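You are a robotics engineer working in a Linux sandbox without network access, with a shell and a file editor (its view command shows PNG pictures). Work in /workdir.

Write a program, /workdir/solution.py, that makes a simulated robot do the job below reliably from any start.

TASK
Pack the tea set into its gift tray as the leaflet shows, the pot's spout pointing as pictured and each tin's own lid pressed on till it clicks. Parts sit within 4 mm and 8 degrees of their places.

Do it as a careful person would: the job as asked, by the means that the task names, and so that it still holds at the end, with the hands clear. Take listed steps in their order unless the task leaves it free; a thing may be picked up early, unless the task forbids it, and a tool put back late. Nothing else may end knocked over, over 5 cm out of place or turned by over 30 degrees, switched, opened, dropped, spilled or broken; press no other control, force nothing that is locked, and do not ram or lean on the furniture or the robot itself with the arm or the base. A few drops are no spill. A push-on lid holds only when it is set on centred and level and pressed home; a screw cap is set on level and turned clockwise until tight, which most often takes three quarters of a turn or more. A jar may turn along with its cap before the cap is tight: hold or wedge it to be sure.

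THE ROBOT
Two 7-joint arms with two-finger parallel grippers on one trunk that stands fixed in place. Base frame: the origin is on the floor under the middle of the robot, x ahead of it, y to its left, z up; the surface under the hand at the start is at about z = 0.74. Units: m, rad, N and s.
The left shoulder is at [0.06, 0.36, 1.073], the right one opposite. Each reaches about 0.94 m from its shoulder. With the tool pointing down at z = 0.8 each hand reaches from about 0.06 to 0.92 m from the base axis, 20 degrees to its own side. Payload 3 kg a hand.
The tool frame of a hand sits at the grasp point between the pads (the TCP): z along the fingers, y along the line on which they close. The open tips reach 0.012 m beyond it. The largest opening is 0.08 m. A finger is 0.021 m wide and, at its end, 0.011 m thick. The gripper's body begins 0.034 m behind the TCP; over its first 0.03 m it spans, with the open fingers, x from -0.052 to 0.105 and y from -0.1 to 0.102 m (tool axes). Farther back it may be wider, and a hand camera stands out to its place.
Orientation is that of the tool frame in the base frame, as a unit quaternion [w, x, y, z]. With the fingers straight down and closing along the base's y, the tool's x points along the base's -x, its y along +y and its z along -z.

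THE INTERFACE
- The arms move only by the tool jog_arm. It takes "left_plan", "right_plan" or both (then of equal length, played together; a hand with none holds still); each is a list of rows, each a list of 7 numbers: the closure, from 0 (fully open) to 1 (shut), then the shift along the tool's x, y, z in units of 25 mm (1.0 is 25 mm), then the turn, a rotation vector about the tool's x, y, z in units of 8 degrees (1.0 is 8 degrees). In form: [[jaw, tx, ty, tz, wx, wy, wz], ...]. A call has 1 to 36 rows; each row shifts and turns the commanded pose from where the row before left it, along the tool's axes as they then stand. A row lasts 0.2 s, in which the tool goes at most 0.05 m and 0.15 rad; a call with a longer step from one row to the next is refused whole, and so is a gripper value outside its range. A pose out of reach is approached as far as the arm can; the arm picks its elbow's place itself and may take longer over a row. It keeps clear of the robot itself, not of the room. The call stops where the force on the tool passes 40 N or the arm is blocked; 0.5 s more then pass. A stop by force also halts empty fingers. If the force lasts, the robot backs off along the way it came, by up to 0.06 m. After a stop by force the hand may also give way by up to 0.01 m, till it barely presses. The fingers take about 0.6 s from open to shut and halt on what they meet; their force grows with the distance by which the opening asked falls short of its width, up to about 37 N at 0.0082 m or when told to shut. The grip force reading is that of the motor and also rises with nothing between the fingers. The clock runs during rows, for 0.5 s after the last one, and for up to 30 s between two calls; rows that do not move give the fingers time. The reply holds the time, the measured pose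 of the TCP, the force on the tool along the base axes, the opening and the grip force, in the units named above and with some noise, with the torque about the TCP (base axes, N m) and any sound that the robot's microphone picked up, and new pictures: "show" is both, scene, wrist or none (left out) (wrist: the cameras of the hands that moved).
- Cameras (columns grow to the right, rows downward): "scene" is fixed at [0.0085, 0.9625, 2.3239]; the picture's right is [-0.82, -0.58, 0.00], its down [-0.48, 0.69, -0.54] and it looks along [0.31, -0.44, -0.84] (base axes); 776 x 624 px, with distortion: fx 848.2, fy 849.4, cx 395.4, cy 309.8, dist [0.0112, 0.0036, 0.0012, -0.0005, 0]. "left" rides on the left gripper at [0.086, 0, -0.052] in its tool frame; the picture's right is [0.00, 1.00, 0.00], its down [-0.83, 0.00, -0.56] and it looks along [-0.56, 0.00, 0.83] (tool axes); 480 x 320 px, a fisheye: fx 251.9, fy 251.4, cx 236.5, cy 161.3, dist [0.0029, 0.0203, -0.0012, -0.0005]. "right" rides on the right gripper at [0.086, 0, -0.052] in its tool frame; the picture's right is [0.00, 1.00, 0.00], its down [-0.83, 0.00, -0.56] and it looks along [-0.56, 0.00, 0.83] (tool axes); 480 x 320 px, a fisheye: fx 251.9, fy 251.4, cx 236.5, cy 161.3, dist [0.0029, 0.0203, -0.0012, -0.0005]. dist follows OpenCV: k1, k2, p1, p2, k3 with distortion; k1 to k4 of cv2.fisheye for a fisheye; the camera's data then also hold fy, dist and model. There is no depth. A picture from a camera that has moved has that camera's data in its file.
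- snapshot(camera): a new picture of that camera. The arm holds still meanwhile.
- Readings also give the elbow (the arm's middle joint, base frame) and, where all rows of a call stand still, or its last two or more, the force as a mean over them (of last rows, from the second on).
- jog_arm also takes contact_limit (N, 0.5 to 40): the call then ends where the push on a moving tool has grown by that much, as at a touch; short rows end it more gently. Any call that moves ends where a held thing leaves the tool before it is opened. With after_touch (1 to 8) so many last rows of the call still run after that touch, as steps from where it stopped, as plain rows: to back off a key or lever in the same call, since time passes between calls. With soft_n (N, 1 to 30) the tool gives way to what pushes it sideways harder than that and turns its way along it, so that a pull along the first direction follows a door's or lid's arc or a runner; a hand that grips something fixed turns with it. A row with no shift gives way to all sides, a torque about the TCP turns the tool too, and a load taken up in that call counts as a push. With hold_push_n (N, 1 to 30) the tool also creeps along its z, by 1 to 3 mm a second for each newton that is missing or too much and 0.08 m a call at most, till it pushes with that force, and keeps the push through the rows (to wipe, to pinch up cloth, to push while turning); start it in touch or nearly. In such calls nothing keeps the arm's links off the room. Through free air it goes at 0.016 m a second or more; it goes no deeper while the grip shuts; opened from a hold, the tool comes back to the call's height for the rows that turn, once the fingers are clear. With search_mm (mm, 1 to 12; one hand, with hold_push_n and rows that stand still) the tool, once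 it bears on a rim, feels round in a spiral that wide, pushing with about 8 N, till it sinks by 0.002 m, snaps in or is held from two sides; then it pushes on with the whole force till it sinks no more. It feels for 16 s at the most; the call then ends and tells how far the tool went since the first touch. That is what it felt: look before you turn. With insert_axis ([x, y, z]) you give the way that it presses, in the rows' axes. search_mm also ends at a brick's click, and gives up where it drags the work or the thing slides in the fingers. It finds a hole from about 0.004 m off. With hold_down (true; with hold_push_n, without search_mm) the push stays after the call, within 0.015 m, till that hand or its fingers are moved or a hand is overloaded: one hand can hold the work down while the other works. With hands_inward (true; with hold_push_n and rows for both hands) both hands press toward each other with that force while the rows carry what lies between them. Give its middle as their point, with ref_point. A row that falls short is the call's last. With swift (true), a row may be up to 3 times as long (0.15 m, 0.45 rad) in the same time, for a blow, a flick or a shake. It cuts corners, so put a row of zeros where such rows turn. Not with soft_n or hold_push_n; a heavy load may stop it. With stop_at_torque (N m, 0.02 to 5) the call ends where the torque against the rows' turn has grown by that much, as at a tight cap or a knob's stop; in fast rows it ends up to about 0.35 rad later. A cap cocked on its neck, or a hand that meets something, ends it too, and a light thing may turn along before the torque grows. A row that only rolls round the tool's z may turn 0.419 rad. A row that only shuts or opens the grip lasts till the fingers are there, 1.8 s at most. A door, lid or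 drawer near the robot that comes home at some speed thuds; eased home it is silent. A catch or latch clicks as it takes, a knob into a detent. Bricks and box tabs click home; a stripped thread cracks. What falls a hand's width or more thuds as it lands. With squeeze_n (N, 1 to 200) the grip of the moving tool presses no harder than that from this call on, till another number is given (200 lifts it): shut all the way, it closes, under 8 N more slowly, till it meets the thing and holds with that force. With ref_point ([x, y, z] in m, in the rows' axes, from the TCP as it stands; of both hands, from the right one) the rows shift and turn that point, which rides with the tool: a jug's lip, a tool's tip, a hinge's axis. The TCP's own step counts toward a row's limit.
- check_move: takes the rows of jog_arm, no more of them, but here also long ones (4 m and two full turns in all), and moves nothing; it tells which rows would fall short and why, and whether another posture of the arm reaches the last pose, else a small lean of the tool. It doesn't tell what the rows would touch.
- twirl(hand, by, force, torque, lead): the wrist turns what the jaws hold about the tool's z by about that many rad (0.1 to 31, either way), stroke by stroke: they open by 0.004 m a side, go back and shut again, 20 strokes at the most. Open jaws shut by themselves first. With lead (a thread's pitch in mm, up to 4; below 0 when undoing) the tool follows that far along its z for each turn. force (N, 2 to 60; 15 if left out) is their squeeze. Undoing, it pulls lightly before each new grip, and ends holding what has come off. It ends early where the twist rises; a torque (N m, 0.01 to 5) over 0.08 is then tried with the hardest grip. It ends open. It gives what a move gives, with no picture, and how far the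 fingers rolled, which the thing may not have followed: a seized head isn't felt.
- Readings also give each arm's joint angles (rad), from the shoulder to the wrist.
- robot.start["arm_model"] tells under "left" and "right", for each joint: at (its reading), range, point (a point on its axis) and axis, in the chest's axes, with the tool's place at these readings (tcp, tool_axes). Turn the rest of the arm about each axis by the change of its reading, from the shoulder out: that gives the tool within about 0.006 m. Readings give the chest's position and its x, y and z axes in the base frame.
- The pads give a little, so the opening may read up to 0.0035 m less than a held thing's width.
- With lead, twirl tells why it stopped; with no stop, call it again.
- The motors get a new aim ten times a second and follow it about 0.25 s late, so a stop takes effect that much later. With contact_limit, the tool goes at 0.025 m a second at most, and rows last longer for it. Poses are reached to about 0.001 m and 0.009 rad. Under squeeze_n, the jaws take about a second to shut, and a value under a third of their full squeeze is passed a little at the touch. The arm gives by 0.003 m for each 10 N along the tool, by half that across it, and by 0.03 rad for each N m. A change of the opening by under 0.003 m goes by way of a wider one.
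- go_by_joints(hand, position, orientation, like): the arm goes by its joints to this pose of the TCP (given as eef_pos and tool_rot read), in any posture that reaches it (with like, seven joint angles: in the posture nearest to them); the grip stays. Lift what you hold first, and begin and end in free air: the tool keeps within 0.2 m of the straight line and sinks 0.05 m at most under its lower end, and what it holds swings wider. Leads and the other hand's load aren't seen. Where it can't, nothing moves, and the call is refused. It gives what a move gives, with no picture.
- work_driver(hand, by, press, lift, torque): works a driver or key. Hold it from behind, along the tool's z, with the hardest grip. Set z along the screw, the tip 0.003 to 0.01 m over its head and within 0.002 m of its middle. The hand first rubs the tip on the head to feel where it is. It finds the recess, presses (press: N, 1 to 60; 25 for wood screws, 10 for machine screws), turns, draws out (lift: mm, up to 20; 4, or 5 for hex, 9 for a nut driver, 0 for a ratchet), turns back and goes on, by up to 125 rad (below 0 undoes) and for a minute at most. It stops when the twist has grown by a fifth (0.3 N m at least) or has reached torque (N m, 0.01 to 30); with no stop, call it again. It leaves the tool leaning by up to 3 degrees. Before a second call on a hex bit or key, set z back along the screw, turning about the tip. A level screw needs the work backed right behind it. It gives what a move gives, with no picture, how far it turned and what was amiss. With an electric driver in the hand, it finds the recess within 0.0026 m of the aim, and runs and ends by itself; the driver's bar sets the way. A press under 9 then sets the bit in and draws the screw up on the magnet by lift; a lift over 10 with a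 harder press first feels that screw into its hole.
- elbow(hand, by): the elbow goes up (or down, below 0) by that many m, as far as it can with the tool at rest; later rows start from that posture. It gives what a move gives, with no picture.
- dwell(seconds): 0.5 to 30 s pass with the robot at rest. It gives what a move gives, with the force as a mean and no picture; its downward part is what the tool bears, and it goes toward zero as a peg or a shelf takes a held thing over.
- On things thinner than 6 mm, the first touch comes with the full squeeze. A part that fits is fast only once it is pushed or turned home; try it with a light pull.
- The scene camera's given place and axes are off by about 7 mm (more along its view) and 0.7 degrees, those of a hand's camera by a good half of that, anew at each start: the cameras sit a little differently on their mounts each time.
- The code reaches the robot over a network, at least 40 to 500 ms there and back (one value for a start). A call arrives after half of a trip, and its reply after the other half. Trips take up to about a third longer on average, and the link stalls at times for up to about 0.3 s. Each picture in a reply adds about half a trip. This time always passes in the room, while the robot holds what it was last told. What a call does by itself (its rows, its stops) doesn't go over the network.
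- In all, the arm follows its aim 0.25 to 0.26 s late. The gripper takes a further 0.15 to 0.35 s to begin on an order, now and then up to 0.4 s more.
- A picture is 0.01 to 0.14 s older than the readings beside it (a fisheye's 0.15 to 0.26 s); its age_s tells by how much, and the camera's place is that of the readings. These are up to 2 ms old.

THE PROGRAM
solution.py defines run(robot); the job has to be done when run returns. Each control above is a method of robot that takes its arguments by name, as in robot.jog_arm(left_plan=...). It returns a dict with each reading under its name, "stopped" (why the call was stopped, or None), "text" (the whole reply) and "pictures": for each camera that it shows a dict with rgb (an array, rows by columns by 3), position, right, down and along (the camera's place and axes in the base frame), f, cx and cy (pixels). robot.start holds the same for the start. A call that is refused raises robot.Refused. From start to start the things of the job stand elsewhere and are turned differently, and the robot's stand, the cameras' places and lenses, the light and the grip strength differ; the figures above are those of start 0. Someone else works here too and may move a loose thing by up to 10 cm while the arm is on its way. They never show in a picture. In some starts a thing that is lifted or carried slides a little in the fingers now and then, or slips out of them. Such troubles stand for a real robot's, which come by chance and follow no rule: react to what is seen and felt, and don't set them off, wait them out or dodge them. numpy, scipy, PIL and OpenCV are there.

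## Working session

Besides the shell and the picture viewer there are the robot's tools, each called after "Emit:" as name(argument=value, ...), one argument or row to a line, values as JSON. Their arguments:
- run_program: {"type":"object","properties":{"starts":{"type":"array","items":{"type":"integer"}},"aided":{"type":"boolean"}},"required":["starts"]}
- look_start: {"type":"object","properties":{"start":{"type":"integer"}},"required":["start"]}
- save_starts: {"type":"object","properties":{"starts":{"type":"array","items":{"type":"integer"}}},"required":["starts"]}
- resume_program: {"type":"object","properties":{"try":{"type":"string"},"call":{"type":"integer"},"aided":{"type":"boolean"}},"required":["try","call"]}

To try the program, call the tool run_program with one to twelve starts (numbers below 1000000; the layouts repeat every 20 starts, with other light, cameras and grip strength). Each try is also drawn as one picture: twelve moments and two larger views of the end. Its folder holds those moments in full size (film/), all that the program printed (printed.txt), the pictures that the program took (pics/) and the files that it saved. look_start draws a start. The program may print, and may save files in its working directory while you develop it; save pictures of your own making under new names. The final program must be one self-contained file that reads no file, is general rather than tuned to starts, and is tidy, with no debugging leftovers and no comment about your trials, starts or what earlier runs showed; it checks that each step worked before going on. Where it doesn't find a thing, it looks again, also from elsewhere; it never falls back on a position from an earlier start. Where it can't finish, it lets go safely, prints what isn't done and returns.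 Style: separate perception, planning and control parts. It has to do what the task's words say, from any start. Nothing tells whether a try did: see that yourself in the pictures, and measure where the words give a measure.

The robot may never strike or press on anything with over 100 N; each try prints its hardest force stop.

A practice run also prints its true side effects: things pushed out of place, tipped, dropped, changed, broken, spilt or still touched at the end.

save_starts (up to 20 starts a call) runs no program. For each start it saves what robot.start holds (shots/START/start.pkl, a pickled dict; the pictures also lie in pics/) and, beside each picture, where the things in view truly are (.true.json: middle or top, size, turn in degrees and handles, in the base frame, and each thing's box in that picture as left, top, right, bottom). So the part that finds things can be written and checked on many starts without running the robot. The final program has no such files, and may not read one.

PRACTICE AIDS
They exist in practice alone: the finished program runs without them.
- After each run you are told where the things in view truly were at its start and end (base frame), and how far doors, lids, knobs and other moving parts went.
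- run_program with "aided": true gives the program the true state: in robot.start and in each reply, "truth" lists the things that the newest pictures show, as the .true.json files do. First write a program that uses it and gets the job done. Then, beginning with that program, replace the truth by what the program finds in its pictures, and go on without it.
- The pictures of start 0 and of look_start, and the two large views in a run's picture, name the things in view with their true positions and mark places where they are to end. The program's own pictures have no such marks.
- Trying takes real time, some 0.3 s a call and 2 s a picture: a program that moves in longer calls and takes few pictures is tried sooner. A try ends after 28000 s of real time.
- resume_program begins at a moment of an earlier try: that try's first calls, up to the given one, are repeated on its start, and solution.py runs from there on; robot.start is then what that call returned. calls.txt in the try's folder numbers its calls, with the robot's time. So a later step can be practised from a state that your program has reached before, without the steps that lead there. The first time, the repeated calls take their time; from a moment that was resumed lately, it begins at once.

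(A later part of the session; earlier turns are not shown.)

```bash
cd /workdir; cat src/15_colour.py src/20_shapes.py src/30_view.py
```

```text
# ======================================================================================
# Perception: colours
# ======================================================================================

# Colours are judged against the grey board, on logarithmic scales. A material has a few typical looks: hue (degrees),
# saturation, its spread along and across that hue, brightness, its spread, and how common the look is.
MATERIALS = {
    "board": [(147, 0.01, 0.018, 0.014, 0.10, 0.20, 0.94),
              (-56, 0.03, 0.026, 0.022, -0.37, 0.22, 0.03)],
    "wood": [(-57, 0.39, 0.035, 0.018, 0.23, 0.19, 0.59),
             (-57, 0.42, 0.029, 0.016, 0.13, 0.20, 0.38)],
    "felt": [(1, 0.63, 0.045, 0.021, -0.36, 0.20, 0.80),
             (4, 0.48, 0.054, 0.022, -0.95, 0.26, 0.15)],
    "celadon": [(-142, 0.35, 0.052, 0.022, -0.35, 0.29, 0.60),
                (-135, 0.24, 0.042, 0.043, 0.00, 0.26, 0.35)],
    "white": [(-60, 0.06, 0.024, 0.014, 0.33, 0.26, 0.59),
              (-61, 0.09, 0.024, 0.015, -0.14, 0.27, 0.39),
              (-56, 0.18, 0.046, 0.018, 0.16, 0.26, 0.02)],
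    "blue": [(113, 0.32, 0.121, 0.048, -0.37, 0.32, 0.53),
             (128, 0.69, 0.079, 0.041, -0.88, 0.30, 0.40)],
    "clay": [(-25, 0.53, 0.038, 0.026, -0.34, 0.21, 0.50),
             (-23, 0.47, 0.045, 0.019, -0.21, 0.22, 0.38),
             (-19, 0.36, 0.064, 0.019, -0.13, 0.28, 0.10)],
    "hollow": [(-18, 0.81, 0.180, 0.067, -1.65, 0.38, 0.90)],
    "cream": [(-66, 0.24, 0.038, 0.017, 0.18, 0.24, 0.61),
              (-65, 0.33, 0.035, 0.019, -0.18, 0.23, 0.26),
              (-67, 0.42, 0.050, 0.018, -0.59, 0.22, 0.13),
              (-53, 0.29, 0.040, 0.020, 0.00, 0.20, 0.25),
              (-52, 0.37, 0.035, 0.030, -0.55, 0.22, 0.14)],
    "steel": [(-57, 0.18, 0.044, 0.018, 0.00, 0.22, 0.73),
              (-73, 0.12, 0.027, 0.051, 0.17, 0.32, 0.17),
              (-32, 0.26, 0.059, 0.057, -0.08, 0.23, 0.07)],
    "red": [(-7, 1.11, 0.075, 0.031, -0.36, 0.22, 0.51),
            (-5, 0.89, 0.115, 0.029, -0.37, 0.32, 0.23),
            (-13, 0.80, 0.224, 0.061, -0.46, 0.24, 0.20),
            (-7, 1.43, 0.080, 0.050, -1.25, 0.25, 0.20)],
    "green": [(-150, 0.69, 0.061, 0.026, -0.49, 0.24, 0.53),
              (-143, 0.53, 0.078, 0.060, -0.60, 0.27, 0.28),
              (-129, 0.31, 0.090, 0.083, -0.45, 0.29, 0.14)],
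    "black": [(18, 0.04, 0.029, 0.028, -0.84, 0.29, 0.59),
              (-30, 0.09, 0.050, 0.028, -0.91, 0.23, 0.24),
              (-50, 0.21, 0.088, 0.025, -0.76, 0.31, 0.16),
              (2, 0.26, 0.050, 0.045, -1.35, 0.27, 0.15)],
    "bamboo": [(-65, 0.65, 0.056, 0.018, -0.12, 0.18, 0.64),
               (-63, 0.54, 0.054, 0.018, 0.02, 0.18, 0.35)],
    "brown": [(-17, 0.16, 0.036, 0.020, -0.46, 0.30, 0.56),
              (-24, 0.21, 0.033, 0.026, -0.57, 0.26, 0.43),
              (-15, 0.35, 0.040, 0.022, -0.87, 0.19, 0.15),
              (-12, 0.51, 0.055, 0.022, -1.24, 0.14, 0.06)]}
MATERIAL_INDEX = {name: index for index, name in enumerate(MATERIALS)}
LOOK_ALIKES = [  # in glare or shade, the first may pass for the second; how much that counts
    ("steel", "white", 0.7), ("white", "steel", 0.5), ("cream", "steel", 0.3), ("green", "celadon", 0.3),
    ("red", "felt", 0.25), ("red", "hollow", 0.7), ("hollow", "clay", 0.6), ("hollow", "red", 0.6),
    ("clay", "hollow", 0.7), ("black", "brown", 0.3)]


def material_shares(balanced):
    """For each material an image of how likely (0 to 255) each pixel shows it; 'balanced' is 1 on the board."""
    red, green, blue = np.moveaxis(np.log(balanced + 0.06), -1, 0)
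    a, b, brightness = red - green, blue - green, np.log(balanced.mean(-1) + 0.06)
    odds = np.zeros((len(MATERIALS), *a.shape), np.float32)
    for layer, looks in zip(odds, MATERIALS.values()):
        for hue, saturation, along, across, bright, spread, weight in looks:
            cos, sin = np.cos(np.radians(hue), dtype=np.float32), np.sin(np.radians(hue), dtype=np.float32)
            distance = (((a * cos + b * sin - saturation) / along) ** 2 + ((b * cos - a * sin) / across) ** 2
                        + ((brightness - bright) / spread) ** 2)
            layer += np.square(np.square(1 / (1 + distance / 5))) * (weight / (along * across * spread))
    odds[:3] *= 2.5  # the ground fills most of a picture
    shares, total = odds.copy(), odds.sum(0) + 2
    for material, alike, weight in LOOK_ALIKES:
        shares[MATERIAL_INDEX[material]] += weight * odds[MATERIAL_INDEX[alike]]
    return (shares * (255 / total)).astype(np.uint8)

# ======================================================================================
# Perception: solid models
# ======================================================================================

@dataclass
class Patch:
    """A grid of surface points (mm) with their outward normals and their materials."""
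    points: np.ndarray
    normals: np.ndarray
    materials: np.ndarray

    def __post_init__(self):
        self.materials = np.broadcast_to(self.materials, self.points.shape[:2]).astype(object)


@dataclass
class Seam:
    """Points (mm) where a face or its material ends, the normals there, and the directions out of the face."""
    points: np.ndarray
    normals: np.ndarray
    across: np.ndarray
    material: str


def resampled(outline, spacing=2.0, sharp=40.0):
    """Points along a 2D outline, its normals to the right, and the number of each point's segment.

    Normals blend across gentle bends; a sharp corner is listed once for each of its sides.
    """
    outline = np.asarray(outline, float)
    steps = np.diff(outline, axis=0)
    flat = unit(steps) @ [[0, -1], [1, 0]]
    points, normals, segments = [], [], []
    for i, step in enumerate(steps):
        ends = [unit(flat[i] + flat[j]) if 0 <= j < len(flat) and angle_between(flat[i], flat[j]) < sharp
                else flat[i] for j in (i - 1, i + 1)]
        for t in np.linspace(0, 1, 1 + int(np.ceil(np.linalg.norm(step) / spacing))):
            point, normal = outline[i] + t * step, unit((1 - t) * ends[0] + t * ends[1])
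            if t > 0 or not normals or not np.allclose(normal, normals[-1]):
                points.append(point)
                normals.append(normal)
                segments.append(i)
    return np.array(points), np.array(normals), segments


def lathe(*sections, sides=48):
    """A body of revolution from (material, [(radius, height), ...]) sections that join end to end."""
    outline = [point for _, points in sections for point in points]
    materials = [material for material, points in sections for _ in points][1:]
    points, normals, segments = resampled(outline)
    angles = np.linspace(0, 2 * np.pi, sides + 1)

    def spun(rz):
        return np.stack(np.broadcast_arrays(rz[:, :1] * np.cos(angles), rz[:, :1] * np.sin(angles), rz[:, 1:]), -1)
    return Patch(spun(points), spun(normals), [[materials[i]] for i in segments])


def tube(material, path, heading=0.0):
    """A round limb along (reach, height, radius) points in the upright plane of that heading."""
    path = np.asarray(path, float)
    run = np.r_[0, np.cumsum(np.linalg.norm(np.diff(path[:, :2], axis=0), axis=1))]
    stops = np.linspace(0, run[-1], 2 + int(run[-1] / 1.5))
    reach, height, radius = (np.interp(stops, run, column) for column in path.T)
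    spine = np.stack([reach, 0 * reach, height], -1)
    along = unit(np.gradient(spine, axis=0))
    angles = np.linspace(0, 2 * np.pi, 13)[:, None]
    normals = np.cos(angles) * [0, 1, 0] + np.sin(angles) * np.cross(along, [0, 1, 0])[:, None]
    points = spine[:, None] + radius[:, None, None] * normals
    points = np.concatenate([points, points[-1:], spine[-1] + 0 * points[-1:]])
    normals = np.concatenate([normals, along[-1] + 0 * normals[:2]])
    return Patch(points @ turn("z", heading).T, normals @ turn("z", heading).T, material)


def channel(material, outline, length):
    """A bar along x with that (y, z) cross-section."""
    section, across, _ = resampled(outline, spacing=3.0)
    xs = length / 2 * np.r_[-1, np.linspace(-1, 1, 28), 1]
    points = np.stack(np.broadcast_arrays(xs, section[:, :1], section[:, 1:]), -1)
    normals = np.stack(np.broadcast_arrays(0 * xs, across[:, :1], across[:, 1:]), -1)
    normals[:, 0], normals[:, -1] = (-1, 0, 0), (1, 0, 0)
    return Patch(points, normals, material)


def with_lip(patch, start, stretch, width):
    """The vessel with a pouring lip drawn out towards -x above the height 'start'."""
    x, y, z = np.moveaxis(patch.points, -1, 0)
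    share = np.clip((z - start) / (z.max() - start), 0, 1) ** 2 * np.exp(-(np.degrees(np.arctan2(y, -x)) / width) ** 2)
    points = patch.points * (1 + share[..., None] * [stretch, stretch, 0])
    around = unit(np.gradient(points, axis=1))
    normals = unit(patch.normals - around * (patch.normals * around).sum(-1, keepdims=True))
    return Patch(points, normals, patch.materials)


class Shape:
    """A part's surface, in a frame with the origin under its foot and z along its axis.

    'grips' lists where the pads may bear, the best first: the height, and how far beyond the TCP that lies (mm).
    'period' is the turn about z after which it looks the same again, or None if it is round.
    'is_tin' tells that it bears labels, and that it may also be gripped by its two ends.
    'trim' lists patches that show in pictures but are too slight to stop the pads.
    """

    def __init__(self, patches, grips, period=None, seams=(), is_tin=False, trim=()):
        self.grips, self.period, self.seams, self.is_tin = np.array(grips) * MM, period, seams, is_tin
        firm, patches = sum(p.materials.size for p in patches), [*patches, *trim]
        self.points = np.concatenate([p.points.reshape(-1, 3) for p in patches]) * MM
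        self.normals = np.concatenate([p.normals.reshape(-1, 3) for p in patches])
        self.materials = np.array([MATERIAL_INDEX[name] for p in patches for name in p.materials.ravel()])
        self.height = self.points[:, 2].max()
        self.centre = UP * self.height / 2
        self.reach = np.linalg.norm(self.points - self.centre, axis=1).max()
        self.long = self.reach > 3 * self.height
        self.shows_spin = period is not None and not is_tin  # in its contour
        self.links = self._links(patches)
        self._fill(patches)
        cells = np.round(self.points / (3 * MM) + self.normals * 0.3).astype(int)
        self.sparse = np.unique(cells[:firm], axis=0, return_index=True)[1]
        self.sparse = self.sparse[np.argsort(self.sparse * 0.618034 % 1)]
        self.cloud = self.points[self.sparse]
        foot = self.cloud[self.cloud[:, 2] < 0.3 * MM]
        self.tipping = np.degrees(np.arctan2(foot[:, 1].max(), self.cloud[:, 2].mean()))  # the lean at which it topples
        self.hull = np.unique(ConvexHull(self.cloud[:300]).equations.round(5), axis=0)

    @staticmethod
    def _links(patches):
        """Index pairs of neighbouring grid points."""
        links, first = [], 0
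        for patch in patches:
            rows, columns = patch.points.shape[:2]
            index = first + np.arange(rows * columns).reshape(rows, columns)
            links += [np.c_[index[:-1].ravel(), index[1:].ravel()], np.c_[index[:, :-1].ravel(), index[:, 1:].ravel()]]
            first += index.size
        return np.concatenate(links).T

    def _fill(self, patches):
        """Marks the 1 mm cells that the surface runs through."""
        self.corner = np.floor(self.points.min(0) / MM) - 2
        self.cells = np.zeros((np.ceil(self.points.max(0) / MM) - self.corner + 3).astype(int), bool)
        for patch in patches:
            fine = cv2.resize(patch.points, None, fx=7, fy=5, interpolation=cv2.INTER_LINEAR)
            self.cells[tuple(np.round(fine.reshape(-1, 3) - self.corner).astype(int).T)] = True

    def blocks(self, points, eye):
        """Whether the surface lies between each point and the eye (all in the shape's frame)."""
        rays = unit(eye - points)
        nearest = ((self.centre - points) * rays).sum(1)
        first = np.maximum(nearest - self.reach, 0)
        steps = np.arange(0, 2 * self.reach / MM, 1.2, dtype=np.float32)
        start = ((points + rays * first[:, None]) / MM - self.corner + 0.5).astype(np.float32)
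        index = 0
        for axis, size in enumerate(self.cells.shape):
            along = start[:, axis, None] + rays[:, axis, None].astype(np.float32) * steps
            index = index * size + np.clip(along.astype(np.int32), 0, size - 1)
        return self.cells.ravel()[index].any(1)

    def outline(self, eye):
        """The visible contour: its points, their outward directions across the line of sight, and materials."""
        facing = (self.normals * (eye - self.points)).sum(1)
        front = facing > 0
        a, b = self.links[:, front[self.links[0]] != front[self.links[1]]]
        t = (facing[a] / (facing[a] - facing[b]))[:, None]
        points = self.points[a] * (1 - t) + self.points[b] * t
        directions = unit(self.normals[a] * (1 - t) + self.normals[b] * t)
        materials, normals = self.materials[np.where(front[a], a, b)], directions
        for seam in self.seams:
            sight = unit(eye - seam.points * MM)
            seen = (sight * seam.normals).sum(1) > 0.25
            points = np.r_[points, seam.points[seen] * MM]
            directions = np.r_[directions, unit(np.cross(sight, np.cross(seam.across, seam.normals)))[seen]]
            normals = np.r_[normals, seam.normals[seen]]
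            materials = np.r_[materials, np.full(seen.sum(), MATERIAL_INDEX[seam.material])]
        seen = ~self.blocks(points + 1.3 * MM * normals, eye)
        return points[seen], directions[seen], materials[seen]

    def face(self, eye, count=200):
        """A sample of the visible surface points and their materials."""
        index = self.sparse[(self.normals[self.sparse] * unit(eye - self.cloud)).sum(1) > 0.3][:count]
        index = index[~self.blocks(self.points[index] + 1.3 * MM * self.normals[index], eye)]
        return self.points[index], self.materials[index]

# ======================================================================================
# Perception: cameras
# ======================================================================================

OPENING = 0.08
PALM_BOXES = MM * np.array([  # lowest and highest corner in the tool frame
    [(-35, -102, -46), (35, 102, -34)],
    [(-53, -102, -120), (53, 102, -46)],
    [(-53, -53, -260), (53, 53, -120)],
    [(68, -20, -85), (96, 20, -44)],
    [(96, -20, -95), (115, 20, -56)]])
FINGER_BOXES = MM * np.array([  # the same, with y counted from the face of the pad
    [(-10.5, 0, -7), (10.5, 11.5, 12)],
    [(-10.5, 3, -20), (10.5, 20, -7)],
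    [(-10.5, 5, -34), (10.5, 27, -20)]])


def finger_boxes(width):
    boxes = FINGER_BOXES + [0, width / 2, 0]
    return np.concatenate([boxes, np.sort(boxes * [1, -1, 1], axis=1)])


def corners_of(boxes):
    picks = np.array(list(itertools.product((0, 1), repeat=3)))
    return boxes[:, picks, np.arange(3)]


def given_pose(picture):
    axes = np.array([picture["right"], picture["down"], picture["along"]], float).T
    return pose_of(Rotation.from_matrix(axes).as_matrix(), picture["position"])


def sample(image, pixels):
    """Bilinear samples of an image at an array of (column, row) places."""
    pixels = np.asarray(pixels, np.float32)
    flat = pixels.reshape(-1, 2)
    rows = np.resize(flat, (len(flat) // 1000 + 1, 1000, 2) if len(flat) > 1000 else (1, max(len(flat), 1), 2))
    values = cv2.remap(image, rows, None, cv2.INTER_LINEAR, borderMode=cv2.BORDER_REPLICATE)
    return values.reshape(-1, *image.shape[2:])[:len(flat)].reshape(*pixels.shape[:-1], *image.shape[2:])


@dataclass
class Camera:
    """A hand camera: its nominal mount, the mount's measured error and the colour it gives the grey board."""
    mount: np.ndarray
    error: np.ndarray = field(default_factory=lambda: np.eye(4))
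    grey: np.ndarray = field(default_factory=lambda: np.full(3, 115.0))


class View:
    """One picture of a hand camera."""

    def __init__(self, picture, camera, width):
        self.camera = camera
        self.rgb = np.asarray(picture["rgb"])[..., :3]
        self.given = given_pose(picture)
        self.tool = self.given @ inverse(camera.mount)
        self.focal = np.array([picture["f"], picture["fy"]], float)
        self.middle = np.array([picture["cx"], picture["cy"]], float)
        self.distortion = np.r_[np.asarray(picture["dist"], float)[3::-1], 1]
        self.smooth = cv2.GaussianBlur(self.rgb.astype(np.float32), (0, 0), 0.7)
        self.width = width
        self.update_mask()

    @property
    def pose(self):
        return self.given @ self.camera.error

    @property
    def eye(self):
        return self.pose[:3, 3]

    @cached_property
    def balanced(self):
        return self.smooth / self.camera.grey.astype(np.float32)

    @cached_property
    def wine(self):
        """How wine-red each pixel is, in light or in shade."""
        return np.log(self.smooth + 5) @ np.float32([1, -2, 1])

    @cached_property
    def shares(self):
        return material_shares(self.balanced)

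    def share(self, materials, pixels):
        """How likely (0 to 1) the pixels in each row show that row's material."""
        result = np.zeros(pixels.shape[:-1], np.float32)
        for material in np.unique(materials):
            result[materials == material] = sample(self.shares[material], pixels[materials == material]) / 255
        return result

    def project(self, points):
        local = apply(inverse(self.pose), points)
        radius = np.hypot(local[..., 0], local[..., 1]) + 1e-12
        angle = np.arctan2(radius, local[..., 2])
        scale = angle * np.polyval(self.distortion, angle ** 2) / radius
        return local[..., :2] * scale[..., None] * self.focal + self.middle

    def update_mask(self):
        """Marks the pixels that the robot's own hand leaves clear."""
        clear = np.zeros(self.rgb.shape[:2], np.uint8)
        clear[2:-2, 2:-2] = 1
        margin = np.array([[-1.5, -0.5, -1.5], [1.5, 0.5, 1.5]]) * MM
        for corners in corners_of(finger_boxes(self.width) + margin):
            hull = cv2.convexHull(self.project(apply(self.tool, corners)).astype(np.int32))
            cv2.fillConvexPoly(clear, hull, 0)
        brim = self.project(apply(self.tool, np.linspace([0.02, -0.11, -0.031], [0.02, 0.11, -0.031], 30)))
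        below = [[brim[-1, 0], 2 * clear.shape[0]], [brim[0, 0], 2 * clear.shape[0]]]
        cv2.fillPoly(clear, [np.r_[brim, below].astype(np.int32)], 0)
        self.clear = clear

    def sees(self, pixels):
        return sample(self.clear, pixels) > 0

    def across(self, points, directions):
        """The points' pixels, the image directions of their 3D directions, and pixels per metre along those."""
        pixels = self.project(points)
        step = self.project(points + directions * MM) - pixels
        return pixels, unit(step), np.linalg.norm(step, axis=1) / MM


class Plan:
    """A level grid of square cells, onto which pictures are laid as if seen from straight above."""

    def __init__(self, centre, half_size, cell):
        self.cell = cell
        self.corner = np.asarray(centre[:2]) - half_size
        xs, ys = (self.corner[i] + np.arange(0, 2 * half_size[i], cell) for i in (0, 1))
        self.xy = np.stack(np.meshgrid(xs, ys, indexing="ij"), -1)
        self.shape = self.xy.shape[:2]

    def index(self, points):
        cells = np.round((points[..., :2] - self.corner) / self.cell).astype(int)
        return np.clip(cells[..., 0], 0, self.shape[0] - 1), np.clip(cells[..., 1], 0, self.shape[1] - 1)

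    def lay(self, view, height):
        """Each cell's pixel in the view, and a weight that favours steep, close and unhidden sight."""
        points = np.dstack([self.xy, np.full(self.shape, height)]).astype(np.float32)
        pixels = view.project(points).astype(np.float32)
        steepness = (view.eye[2] - height) ** 2 / ((view.eye - points) ** 2).sum(-1)
        return pixels, (cv2.remap(view.clear, pixels, None, cv2.INTER_NEAREST) * steepness ** 2).astype(np.float32)

    def mosaic(self, views, images, height):
        """The weighted mean of one image per view, and the summed weight."""
        total, weights = 0, 0
        for view, image in zip(views, images):
            pixels, weight = self.lay(view, height)
            total = total + sample(image, pixels).reshape(*self.shape, -1) * weight[..., None]
            weights = weights + weight
        return total / (weights[..., None] + 1e-6), weights


def edge_offsets(strength, steps, spread):
    """For each row of edge strengths along a search line: the best edge's place, and its strength."""
    best = (strength * np.exp(-0.5 * (steps / spread) ** 2)).argmax(1)
    peak = strength[np.arange(len(best)), best]
    weight = np.clip(strength - 0.7 * peak[:, None], 0, None) * (abs(steps - steps[best, None]) < 1.4)
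    return (weight @ steps) / (weight.sum(1) + 1e-9), peak


def profiles(image, pixels, normals, reach):
    """The change of an image over 2 px, every half pixel along each normal, and the places of those."""
    steps = np.arange(-np.ceil(reach) - 1, np.ceil(reach) + 1.1, 0.5)
    values = sample(image, pixels[:, None] + steps[:, None] * normals[:, None])
    return values[:, 4:] - values[:, :-4], steps[2:-2]


def robust_step(jacobian, offsets, weights, scale, stiffness, pull=0.0):
    """Weighted least squares that discounts outliers, with a prior given by its stiffness matrix and its pull."""
    step = np.zeros(jacobian.shape[1])
    for _ in range(5):
        weight = weights / (1 + ((offsets - jacobian @ step) / scale) ** 2)
        normal = jacobian.T @ (jacobian * weight[:, None]) + stiffness
        step = np.linalg.solve(normal, jacobian.T @ (weight * offsets) + pull)
    return step
```

```bash
cd /workdir; grep -n "SETBACK" runs/017_start518/dev.txt | cut -c1-200; n=$(grep -n "SETBACK Bumped stopped" runs/017_start518/dev.txt | head -1 | cut -d: -f1); sed -n "$((n-12)),$((n+8))p" runs/017_start518/dev.txt | cut -c1-330; cat src/33_tray.py
```

```text
29: 458    SETBACK Slipped test drop
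75: 774    SETBACK Slipped test drop
108: 965    SETBACK Slipped test drop
215:1513    SETBACK Bumped stopped in row 1 (right hand): the force on the tool passed its limit at 40 N (the readings are from after the stop)
230:1615    SETBACK Setback things have been moved
252:1797    SETBACK Slipped test drop
280:1959    SETBACK Slipped the part has left the fingers
313:2135    SETBACK Slipped test drop
1463    refit blackT v117 0.35 moved (0.9,0.6,0.0) tilt 0 err(1.0,1.1,2.3) tilt 0/0 yaw 1
1463    seated blackT True (-0.5,1.8,0.0) tilt 0.0 yaw 2.0
1463 == advance scoop
1475    review scoop v118 0.86 moved (-0.1,0.3,-0.4) tilt 0 err(1.0,0.2,-1.2) tilt 0/0 yaw 0
1476    move scoop right final from [ 0.39 -0.07] pitch 0>0 head 92>90 w 26.0 gaps (7.0,5.0)
1484    refit scoop v120 0.83 moved (0.2,0.0,0.0) tilt 0 err(1.2,0.2,-1.2) tilt 0/0 yaw 0
1487    feel touched False miss (-0.6,1.1,-0.8) F [0.2, 0.0, 0.5]
1492    grip w 25.6 f 12.4
1504    held scoop v121 0.70 moved (-0.3,-0.6,0.2) tilt 1 err(1.2,0.3,-0.4) tilt 1/1 yaw 0
1504    track v121 True (0.0,0.4,-0.2) yaw -89.8
1511    feel touched True miss (0.6,-0.3,9.0) F [-0.2, -0.2, 0.7]
1513    reply {} stopped in row 1 (right hand): the force on the tool passed its limit at 40 N (the readings are from after the stop); the commanded pose is now the measured one heard None F [0.1, 0.1, 0.5] at (391.2,108.1,783.5) w 32.7
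1513    SETBACK Bumped stopped in row 1 (right hand): the force on the tool passed its limit at 40 N (the readings are from after the stop)
1516 == set_aside
1528    held scoop v122 0.00 moved (0.2,-0.0,-0.0) tilt 1 err(145.8,-161.3,-2.2) tilt 1/0 yaw 1
1534    feel touched True miss (1.0,0.7,10.9) F [-0.2, 0.3, 0.4]
1540 == look_around [0.39 0.11 0.78]
1561    track v123 True (-0.9,-1.0,0.8) yaw -89.7
1561    review redT v123 0.61 moved (0.0,0.0,0.0) tilt 0 err(0.9,0.4,2.9) tilt 0/0 yaw 1
1561    seated greenT True (-1.1,0.5,-0.0) tilt 0.0 yaw 1.3
1561    review greenT v123 0.77 moved (-0.7,-0.2,-0.0) tilt 0 err(-1.0,0.1,2.9) tilt 0/0 yaw 1

# ======================================================================================
# Perception: the tray, which also serves to calibrate the cameras
# ======================================================================================

# The tray's frame lies in the middle of its top, x to the right and y to the back of the leaflet's top view.
TRAY_HALF = np.array([189, 111]) * MM
FELT_HALF = np.array([182.2, 104.3]) * MM
TRAY_TOP = 0.771
TRAY_THICKNESS = 19 * MM
BOARD_THICKNESS = 12 * MM
POCKETS = {  # x, y, radius in mm
    "pot": (-114.7, 56.0, 27.4), "jug": (-21.9, 64.0, 23.4), "tortoise": (-11.9, -6.0, 20.4),
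    **{f"tin {i + 1}": (42.05 + 51.92 * i, 63.9, 20.15) for i in range(3)},
    **{f"cup {i + 1}": (57.92 * (i - 2.5), -69.8, 20.4) for i in range(6)}}
SLOT = (99.0, -5.0)  # the middle of the scoop's slot, in mm
POCKET_DEPTH, SLOT_DEPTH = 12 * MM, 6 * MM


def tray_lines(feet):
    """The felt's border and the rims of the pockets with no foot in them, all in the tray's frame.

    Returns points, their outward directions, and whether each lies on the border.
    """
    lines = []
    for side in radial(np.arange(0, 360, 90)):
        along = np.cross(UP, side)
        reach, length = abs(side[:2]) @ FELT_HALF, abs(along[:2]) @ FELT_HALF
        stops = np.arange(4 * MM - length, length - 4 * MM, 7 * MM)[:, None]
        lines.append((reach * side + 1.3 * MM * UP + stops * along, np.tile(side, (len(stops), 1))))
    on_border = sum(len(points) for points, _ in lines)
    ring = radial(np.arange(0, 360, 11.25))
    for x, y, radius in POCKETS.values():
        if all(np.linalg.norm(foot - (x * MM, y * MM, -POCKET_DEPTH)) > 8 * MM for foot in feet):
            lines.append((MM * (radius * ring + (x, y, 0)), ring))
    points, outward = map(np.concatenate, zip(*lines))
    return points, outward, np.arange(len(points)) < on_border


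def tray_edges(view, tray, reach, parts=()):
    """Where the view shows the tray's lines: points, directions, pixels per metre, offsets in pixels and weights."""
    points, outward, border = tray_lines([apply(inverse(tray), part.pose[:3, 3]) for part in parts])
    points, outward = apply(tray, points), outward @ tray[:3, :3].T
    sight = unit(view.eye - points)
    directions = unit(np.cross(np.cross(UP, outward), sight))
    pixels, normals, scale = view.across(points, directions)
    seen = view.sees(pixels) & (sight[:, 2] > 0.35) & ~hidden(points, view.eye, parts)
    brightening, steps = profiles(view.smooth[..., 0], pixels[seen], normals[seen], reach)
    reddening, _ = profiles(view.wine, pixels[seen], normals[seen], reach)
    change = np.where(border[seen, None], -reddening / 0.12, brightening / (0.05 * view.camera.grey[0]))
    offsets, strength = edge_offsets(change, steps, reach)
    return points[seen], directions[seen], scale[seen], offsets, 1.0 * (strength > 1)


def hidden(points, eye, solids):
    """Whether any of the solids stands between each point and the eye."""
    return np.any([np.zeros(len(points), bool), *(solid.hides(points, eye) for solid in solids)], axis=0)


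def within(pose, half_size, points):
    """Whether points lie over the rectangle of that pose and half size."""
    return (abs((points[..., :2] - pose[:2, 3]) @ pose[:2, :2]) < half_size).all(-1)


@dataclass
class Felt:
    """The tray as something that hides what is sunk in it."""
    pose: np.ndarray

    def hides(self, points, _):
        return within(self.pose, TRAY_HALF, points) & (points[:, 2] < self.pose[2, 3] + MM)


def fit_tray(views, tray, reaches, parts=(), firmness=1.0, calibrate=False):
    """Fits the level tray to its lines, and on request the mount of the views' camera as well.

    Returns the tray's pose and the share of the visible lines that agree with it, lengthwise and crosswise alike.
    """
    prior = firmness * np.r_[1e3, 1e3, 1e5, 1e3]
    stiffness = np.diag(np.r_[prior, np.repeat([1e5, 1e4] if calibrate else [1e14, 1e14], 3)])
    moved = np.zeros(4)
    for reach in reaches:
        rows, offsets, weights = [], [], []
        for view in views:
            points, directions, scale, offset, weight = tray_edges(view, tray, reach, parts)
            axes = -view.pose[:3, :3]
            rows.append(scale[:, None] * np.c_[directions, np.cross(points - tray[:3, 3], directions)[:, 2],
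                                               directions @ axes, np.cross(points - view.eye, directions) @ axes])
            offsets.append(offset)
            weights.append(weight)
        rows, offsets, weights = map(np.concatenate, (rows, offsets, weights))
        step = robust_step(rows, offsets, weights, max(0.3, reach / 5), stiffness, np.r_[-prior * moved, np.zeros(6)])
        tray, moved = nudged(tray, np.r_[step[:3], 0, 0, step[3]], tray[:3, 3]), moved + step[:4]
        if calibrate:
            views[0].camera.error = views[0].camera.error @ nudged(np.eye(4), step[4:], np.zeros(3))
    agreeing = weights * (abs(offsets - rows @ step) < 0.75 * reaches[-1])
    votes = unit(rows[:, :2] @ tray[:2, :2]) ** 2
    return tray, ((agreeing @ votes + 3) / (votes.sum(0) + 4)).min()


def spot_tray(views, headings):
    """The tray's rough pose from the patch of wine-red felt and its dark pockets, or None."""
    images = []
    for view in views:
        red, green, _ = np.moveaxis(np.log(view.smooth + 5), -1, 0)
        felt = (view.wine > np.percentile(view.wine, 25) + 0.4) & (red > green + 0.25)
        images.append(np.dstack([felt, red - cv2.blur(red, (61, 61))]).astype(np.float32))
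    plan = Plan((0.55, 0.1), np.array([0.6, 0.9]), 4 * MM)
    mosaic, weight = plan.mosaic(views, images, TRAY_TOP)
    felt = ((mosaic[..., 0] - 0.5) * (weight > 0.02)).astype(np.float32)
    shade = (mosaic[..., 1] * mosaic[..., 0]).astype(np.float32)
    grid = np.moveaxis(np.mgrid[-62:63, -62:63], 0, -1) * plan.cell
    best, pose = 0.2, None
    for heading in headings:
        local = grid @ turn("z", heading)[:2, :2]
        inside = (abs(local) < TRAY_HALF).all(-1)
        border = (abs(local) < TRAY_HALF + 0.02).all(-1) & ~inside
        pockets = np.any([np.hypot(*(local / MM - (x, y)).T).T < radius for x, y, radius in POCKETS.values()], 0)
        outline = inside / inside.sum() - 0.5 * border / border.sum()
        pattern = inside / inside.sum() - pockets / pockets.sum()
        score = cv2.filter2D(felt, -1, outline) + cv2.filter2D(shade, -1, pattern)
        if score.max() > best:
            best = score.max()
            pose = pose_of(turn("z", heading), (*plan.xy.reshape(-1, 2)[score.argmax()], TRAY_TOP))
    return pose


def board_grey(views, tray):
    """The colour that one camera's views give the grey board around the tray."""
    plan = Plan(tray[:3, 3], np.array([0.35, 0.35]), 8 * MM)
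    local = abs(apply(inverse(tray), np.dstack([plan.xy, np.zeros(plan.shape)]))[..., :2])
    ring = (local < TRAY_HALF + (0.15, 0.03)).all(-1) & ~(local < TRAY_HALF + 0.02).all(-1)
    colours = []
    for view in views:
        pixels, weight = plan.lay(view, tray[2, 3] - TRAY_THICKNESS)
        colours.append(sample(view.smooth, pixels[ring & (weight > 0.15)]))
    return np.median(np.concatenate(colours), axis=0)
```

```bash
cd /workdir; cat src/35_fit.py src/37_leaflet.py
```

```text
# ======================================================================================
# Perception: the pose of one part
# ======================================================================================

@dataclass(eq=False)
class Solid:
    """A shape at a pose."""
    shape: Shape
    pose: np.ndarray = None
    score: float = 0.0

    @property
    def middle(self):
        return apply(self.pose, self.shape.centre)

    @property
    def cloud(self):
        return apply(self.pose, self.shape.cloud)

    def hides(self, points, eye, margin=1.5 * MM):
        """Whether it stands between each point and the eye, or nearly so."""
        back = inverse(self.pose)
        points, eye = apply(back, points), apply(back, eye)
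        rays, towards = unit(eye - points), self.shape.centre - points
        aside = towards - rays * np.maximum((towards * rays).sum(1), 0)[:, None]
        near = np.linalg.norm(aside, axis=1) < self.shape.reach + margin
        if near.any():
            near[near] = self.shape.blocks(points[near] + margin * unit(aside[near]), eye)
        return near


def best_of(fits):
    return max(fits, key=lambda fit: fit.score)


def placed(shape, rotation, middle):
    return pose_of(rotation, middle - rotation @ shape.centre)


def best_views(views, point, count):
    """The views that show the surroundings of a point most closely, steeply and wholly."""
    ring = point + 0.018 * radial(np.arange(0, 360, 45))
    merits = [view.sees(view.project(ring)).mean() ** 2 * max(unit(view.eye - point)[2], 0)
              / np.linalg.norm(view.eye - point) for view in views]
    return [views[i] for i in np.argsort(merits)[::-1][:count] if merits[i] > 0.4]


class Contour:
    """A shape's contour in one view, with the edges that the picture shows within reach (m) of it."""

    def __init__(self, shape, pose, view, reach, others=(), most=160):
        points, directions, materials = shape.outline(apply(inverse(pose), view.eye))
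        points, directions = apply(pose, points), directions @ pose[:3, :3].T
        pixels, normals, scale = view.across(points, directions)
        seen = view.sees(pixels) & view.sees(pixels + 3 * normals) & ~hidden(points, view.eye, others)
        self.visible = seen.mean() if len(seen) else 0.0
        seen = np.flatnonzero(seen)[::1 + seen.sum() // most]
        self.points, self.directions, self.scale = points[seen], directions[seen], scale[seen]
        self.pixels, self.normals, self.materials = pixels[seen], normals[seen], materials[seen]
        self.reach = max(2.0, reach * view.focal[0] / np.linalg.norm(view.eye - apply(pose, shape.centre)))
        self.offsets, self.strength = self._edges(view) if len(seen) else (np.zeros(0), np.zeros(0))

    def _edges(self, view):
        change, steps = profiles(view.balanced, self.pixels, self.normals, self.reach)
        grey = change.mean(-1)
        contrast = np.sqrt(grey ** 2 + 4 * ((change - grey[..., None]) ** 2).sum(-1))
        contrast = contrast / (sample(view.balanced, self.pixels).mean(-1, keepdims=True) + 0.25)
        line = self.pixels[:, None] + np.arange(steps[0] - 2.5, steps[-1] + 2.6, 0.5)[:, None] * self.normals[:, None]
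        share = view.share(self.materials, line)
        belonging = ndimage.uniform_filter1d(0.25 + share[:, :-10] * (1 - 0.5 * share[:, 10:]), 7, axis=1)
        return edge_offsets(contrast / (contrast + 0.4) * belonging, steps, self.reach)

    def matches(self):
        """For each point, how surely (0 to 1) there is an edge right at it, but for a small shift of the view."""
        shift = robust_step(self.normals, self.offsets, self.strength, 1.0, np.eye(2) * (1 + self.strength.sum() / 8))
        misses = (self.offsets - self.normals @ shift) / (0.45 * self.reach)
        return np.minimum(self.strength / 0.2, 1) * np.exp(-0.5 * misses ** 2)


def spread(shifts, turns, shift_axes=np.eye(3), turn_axes=np.eye(3)):
    """The stiffness of a prior with those spreads: shifts (mm) along some axes and turns (degrees) about others."""
    return block_diag(shift_axes * np.multiply(shifts, MM) ** -2 @ shift_axes.T,
                      turn_axes * np.radians(turns) ** -2 @ turn_axes.T)


def leeway(shape, pose, shifts, tilts, axes=np.eye(3), spin=7):
    """The prior for a part that may have shifted along the axes and tilted, and spun if its contour can show it."""
    own = swing(axes[:, 2], np.copysign(1, axes[:, 2] @ pose[:3, 2]) * pose[:3, 2]) @ axes
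    return spread(shifts, np.r_[np.broadcast_to(tilts, 2), spin if shape.shows_spin else 0.7], axes, own)


def fit_shape(shape, pose, views, reaches, prior, others):
    """Moves a shape till its contours lie on the pictures' edges; the prior ties it to where it starts.

    The arm's own errors shift each view by a pixel or so, and light and shade make a thing look a little
    larger or smaller than it is. Both are allowed for.
    """
    expected = pose
    slack = np.diag(np.r_[(0.15 * MM) ** -2, np.full(2 * len(views), 1.5)])
    for reach in reaches:
        pivot = apply(pose, shape.centre)
        contours = [Contour(shape, pose, view, reach * MM, others) for view in views]
        rows = np.concatenate([c.scale[:, None] * np.c_[c.directions, np.cross(c.points - pivot, c.directions),
                                                        np.ones(len(c.points))] for c in contours])
        rows = np.c_[rows, block_diag(*[c.normals for c in contours])]
        offsets = np.concatenate([c.offsets for c in contours])
        weights = np.concatenate([c.strength * 150 * c.visible / max(len(c.strength), 1) for c in contours])
        tolerance = np.concatenate([np.full(len(c.offsets), c.reach / 3) for c in contours])
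        back = np.r_[apply(expected, shape.centre) - pivot,
                     Rotation.from_matrix(expected[:3, :3] @ pose[:3, :3].T).as_rotvec()]
        stiffness = block_diag(prior + spread(reach, 4 * reach), slack)
        step = robust_step(rows, offsets, weights, tolerance, stiffness, np.r_[prior @ back, 0 * slack[0]])
        pose = nudged(pose, step[:6], pivot)
    return pose


def fringe(shape, pose, view):
    """Points just outside a shape's silhouette, and the material inside each."""
    eye = apply(inverse(pose), view.eye)
    points, directions, materials = shape.outline(eye)
    points = (points + 4 * MM * directions)[::3]
    outside = ~shape.blocks(points + 2 * shape.reach * unit(points - eye), eye)
    return apply(pose, points[outside]), materials[::3][outside]


def agreement(shape, pose, views, others=()):
    """How well the views bear a pose out (0 to 1): edges on its contour, its colours inside and not outside."""
    edges, spill, weight, inside = 0.0, 0.0, 0.0, []
    for view in views:
        contour = Contour(shape, pose, view, 1.6 * MM, others)
        if contour.visible < 0.15:
            continue
        face, materials = shape.face(apply(inverse(pose), view.eye))
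        samples = []
        for points, materials in ((apply(pose, face), materials), fringe(shape, pose, view)):
            pixels = view.project(points)
            seen = view.sees(pixels) & ~hidden(points, view.eye, others)
            samples.append((materials[seen], view.share(materials[seen], pixels[seen])))
        inside.append(samples[0])
        spill += contour.visible * samples[1][1].sum() / max(len(samples[1][1]), 1)
        edges += contour.visible * contour.matches().mean()
        weight += contour.visible
    if not inside:
        return 0.0
    materials, shares = map(np.concatenate, zip(*inside))
    counts = np.bincount(materials)
    votes = np.minimum(counts, 30)
    filling = np.exp(votes @ np.log((np.bincount(materials, shares) + 0.5) / (counts + 1)) / max(votes.sum(), 1))
    return edges / max(weight, 0.4) * np.sqrt(filling * (1 - spill / weight))


def slide(shape, pose, views):
    """Slides a pose over the ground to where the shape's colours fill it best; also returns how well they do."""
    steps = np.linspace(-0.55, 0.55, 11) * shape.reach
    shifts = np.stack(np.meshgrid(steps, steps, 0), -1).reshape(-1, 3)
    total, weight = 0, 0.3
    for view in views:
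        face, materials = shape.face(apply(inverse(pose), view.eye), 120)
        middle = apply(pose, shape.centre)
        moves = view.project(middle + shifts) - view.project(middle)
        for sign, (points, materials) in ((1, (apply(pose, face), materials)), (-0.8, fringe(shape, pose, view))):
            pixels = view.project(points)[:, None] + moves
            rarity = np.maximum(np.bincount(materials)[materials], 4) ** -0.5
            seen = view.sees(pixels) * rarity[:, None] / (rarity.sum() + 1e-9)
            total = total + sign * (view.share(materials, pixels) * seen).sum(0)
            weight = weight + 0.5 * seen.sum(0)
    merit = total / weight
    return shifted(pose, shifts[merit.argmax()]), merit.max()


def spun(pose, degrees):
    return pose @ pose_of(turn("z", degrees))


def flipped(shape, pose):
    return placed(shape, pose[:3, :3] @ turn("x", 180), apply(pose, shape.centre))


def right_way_up(lid, views):
    """A tin lid's pose, turned over if it has the shut side where the views show the dark hollow, or the reverse."""
    shape, votes = lid.shape, round(lid.pose[2, 2]) / 2
    for view in views:
        eye = apply(inverse(lid.pose), view.eye) - shape.centre
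        face, arc = shape.height * UP * (eye[2] > 0), MM * radial(heading_of(eye) + np.arange(-50, 51, 10))
        spots = np.array([face - 14 * arc, face + 13 * arc, shape.centre + TIN_RADIUS * arc])
        pixels = view.project(apply(lid.pose, spots))
        if abs(unit(eye)[2]) > 0.55 and view.sees(pixels).all():
            far, near, wall = np.median(np.log(sample(view.balanced, pixels).mean(-1) + 0.05), axis=1)
            votes += np.sign(eye[2]) * (-1 if min(wall - far, abs(near - far)) > 0.15 else 1)
    return flipped(shape, lid.pose) if votes < 0 else lid.pose


def label_spin(pose, views, others):
    """By how many degrees a tin's pale labels are turned from where the pose has them, and how clearly they show."""
    ring = radial(np.arange(360))
    points = apply(pose, MM * (TIN_RADIUS * ring + np.arange(17, 29, 2)[:, None, None] * UP))
    rising, filling = np.zeros(360), np.zeros(360)
    for view in views:
        pixels = view.project(points)
        facing = (unit(view.eye - points) @ pose[:3, :3] * ring).sum(-1)
        seen = view.sees(pixels) & ~hidden(points.reshape(-1, 3), view.eye, others).reshape(facing.shape)
        weight = ndimage.minimum_filter1d(np.interp(facing, (0.15, 0.45), (0, 1)) * seen, 10, mode="wrap")
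        pale = ndimage.uniform_filter1d(sample(view.balanced, pixels).min(-1), 8, mode="wrap")
        palest = ndimage.maximum_filter1d(pale, 32, mode="wrap") + 0.1
        rising += (weight * (np.roll(pale, -4, 1) - np.roll(pale, 4, 1)) / palest).mean(0)
        filling += (weight * (pale - np.average(pale, weights=weight + 1e-9)) / palest).mean(0)
    rising, filling = (values[:180] + values[180:] for values in (rising, filling))
    edges = np.roll(rising, LABEL_SPAN - 90) - np.roll(rising, -LABEL_SPAN - 90)
    best = np.argmax(edges + np.roll(ndimage.uniform_filter1d(filling, 2 * LABEL_SPAN, mode="wrap"), 90))
    return wrapped(best, 180), max(edges[best], 0)


def with_labels(shape, pose, views, others):
    """The pose of a tin drawn towards the spin that its labels show; any other shape's pose as it is."""
    degrees, clarity = label_spin(pose, views, others) if shape.is_tin else (0, 0)
    return spun(pose, degrees * np.interp(clarity, (0.1, 0.5), (0, 1)) * np.interp(abs(degrees), (4, 8), (0.6, 1)))


def with_features(shape, pose, views, others, trust=6):
    """The pose turned about its own axis to where the views show the labels, or the spout, the lip or the head.

    A turn's merit is by how many the contour's points on an edge outnumber the rest; 'trust' favours the given spin.
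    """
    if not shape.shows_spin or shape.long:
        return with_labels(shape, pose, views, others)
    angles = np.arange(-180, 180, 5)
    merits = trust * np.exp(-0.5 * (angles / 12) ** 2)
    for (i, angle), view in itertools.product(enumerate(angles), views):
        merits[i] += (2 * Contour(shape, spun(pose, angle), view, 1.6 * MM, others, most=9999).matches() - 1).sum()
    aside = wrapped(angles - angles[merits.argmax()])
    weights = np.exp((merits - merits.max()) / 5) * (abs(aside) < 12)
    return spun(pose, angles[merits.argmax()] + np.average(aside, weights=weights))


def attitudes(shape, stance):
    """Rotations from which to start fitting a part that is 'upright', 'leaning' or 'lying'."""
    if shape.long:
        rolls = {"upright": (0,), "leaning": (-25, 25), "lying": (-65, 65, 180)}[stance]
        return [turn("z", heading) @ turn("x", roll) for heading in range(0, 180, 15) for roll in rolls]
    rings = {"upright": [(0, 1)], "leaning": [(10, 3), (28, 6)], "lying": [(55, 10), (90, 12), (125, 8), (180, 1)]}
    return [turn(radial(np.array(360 * i / count)), tilt) for tilt, count in rings[stance] for i in range(count)]


def resolve(shape, place, views, floor, stance, others, footing):
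    """The best pose of a part that rests near a place in that stance, as a Solid with its score."""
    def fitted(pose, reaches, prior):
        pose = fit_shape(shape, pose, views, reaches, prior, others)
        credit = footing(apply(pose, shape.cloud)) * np.interp(tilt_of(pose), (140, 170), (1, 0.75))
        return Solid(shape, pose, credit * agreement(shape, pose, views, others))

    shifts, tilt = (30, 30, 4), 0.1 if stance == "upright" else 30
    trials = []
    for rotation in attitudes(shape, stance):
        middle = np.r_[place[:2], floor - ((shape.cloud - shape.centre) @ rotation[2]).min()]
        trials.append(slide(shape, placed(shape, rotation, middle), views[:3]))
    trials.sort(key=lambda trial: -trial[1])
    starts = [pose for pose, merit in trials[:1 if stance == "upright" else 9] if merit > 0.12]
    fits = [fitted(pose, (6, 4, 3, 2), spread(shifts, (tilt, tilt, 60))) for pose in starts]
    poses = [with_features(shape, fit.pose, views, others, trust=0)
             for fit in sorted(fits, key=lambda fit: -fit.score)[:2] if fit.score > 0.15]
    fits = [fitted(pose, (3, 2, 2, 1.5, 1.5), leeway(shape, pose, shifts, tilt)) for pose in poses]
    return best_of([Solid(shape), *fits])


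def colour_map(plan, views, height, names=MATERIALS, masks=None):
    """For each cell of a plan, how likely it holds each of the named materials, and how well it was seen."""
    total, weights = np.zeros((len(names), *plan.shape), np.float32), np.zeros(plan.shape, np.float32)
    for i, view in enumerate(views):
        pixels, weight = plan.lay(view, height)
        if masks:
            weight *= cv2.remap(masks[i], pixels, None, cv2.INTER_NEAREST)
        weights += weight
        for layer, name in zip(total, names):
            layer += cv2.remap(view.shares[MATERIAL_INDEX[name]], pixels, None, cv2.INTER_LINEAR) * weight
    return total / (255 * weights + 5), weights


def likely_places(shape, plan, colours, count):
    """The places at which a shape's colours gather into a spot of about its size, the likeliest first."""
    own = np.unique(shape.materials)
    layer = np.minimum(colours[own].sum(0), 1)
    near, wide = (cv2.GaussianBlur(layer, (0, 0), sigma / plan.cell)
                  for sigma in shape.reach * np.array([0.35, 0.85]))
    merit = near - wide
    for material in own:
        merit = merit * np.clip(0.2 + cv2.GaussianBlur(colours[material], (0, 0), 0.012 / plan.cell) * 8, 0, 1)
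    peaks = (merit == ndimage.maximum_filter(merit, int(0.035 / plan.cell))) & (merit > 0.04)
    return plan.xy[peaks][np.argsort(-merit[peaks])[:count]]


# ======================================================================================
# The job as the leaflet shows it
# ======================================================================================

LID_SEAT = 36 * MM  # the height of a lid's foot over that of its pot or tin


@dataclass(eq=False)
class Part(Solid):
    name: str = ""
    seat: np.ndarray = None  # its pose when packed, in the frame of the tray or of its base
    base: Solid = None  # the part that it is the lid of
    joined: Shape = None  # for a lid that clicks on: the shape that it and its base then make together
    packed: bool = False

    @property
    def clicks(self):
        return self.joined is not None


def leaflet_parts():
    """The parts in the order of the leaflet's steps. Their shapes' axes are drawn parallel to the tray's."""
    def in_pocket(name, shape, pocket):
        x, y, _ = POCKETS[pocket]
        return Part(shape, name=name, seat=pose_of(position=(x * MM, y * MM, -POCKET_DEPTH)))

    def lid_of(base, shape, joined=None):
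        return Part(shape, name=f"lid of the {base.name}", seat=pose_of(position=LID_SEAT * UP), base=base,
                    joined=joined)

    pot = in_pocket("pot", pot_shape(), "pot")
    colours = ("red", "green", "black")
    tins = [in_pocket(f"{colour} tin", tin_shape(colour), f"tin {i + 1}") for i, colour in enumerate(colours)]
    lids = [lid_of(tin, tin_lid_shape(colour), tin_shape(colour, closed=True)) for tin, colour in zip(tins, colours)]
    glazes = {"green": cup_shape("celadon"), "white": cup_shape("white"), "blue": cup_shape("blue")}
    cups = [in_pocket(f"cup {i + 1} ({glaze})", glazes[glaze], f"cup {i + 1}")
            for i, glaze in enumerate(("green", "white", "blue", "blue", "white", "green"))]
    scoop = Part(scoop_shape(), name="scoop", seat=pose_of(position=(SLOT[0] * MM, SLOT[1] * MM, -SLOT_DEPTH)))
    return [pot, lid_of(pot, pot_lid_shape()), in_pocket("jug", jug_shape(), "jug"), *tins, *lids,
            scoop, in_pocket("tortoise", tortoise_shape(), "tortoise"), *cups]
```

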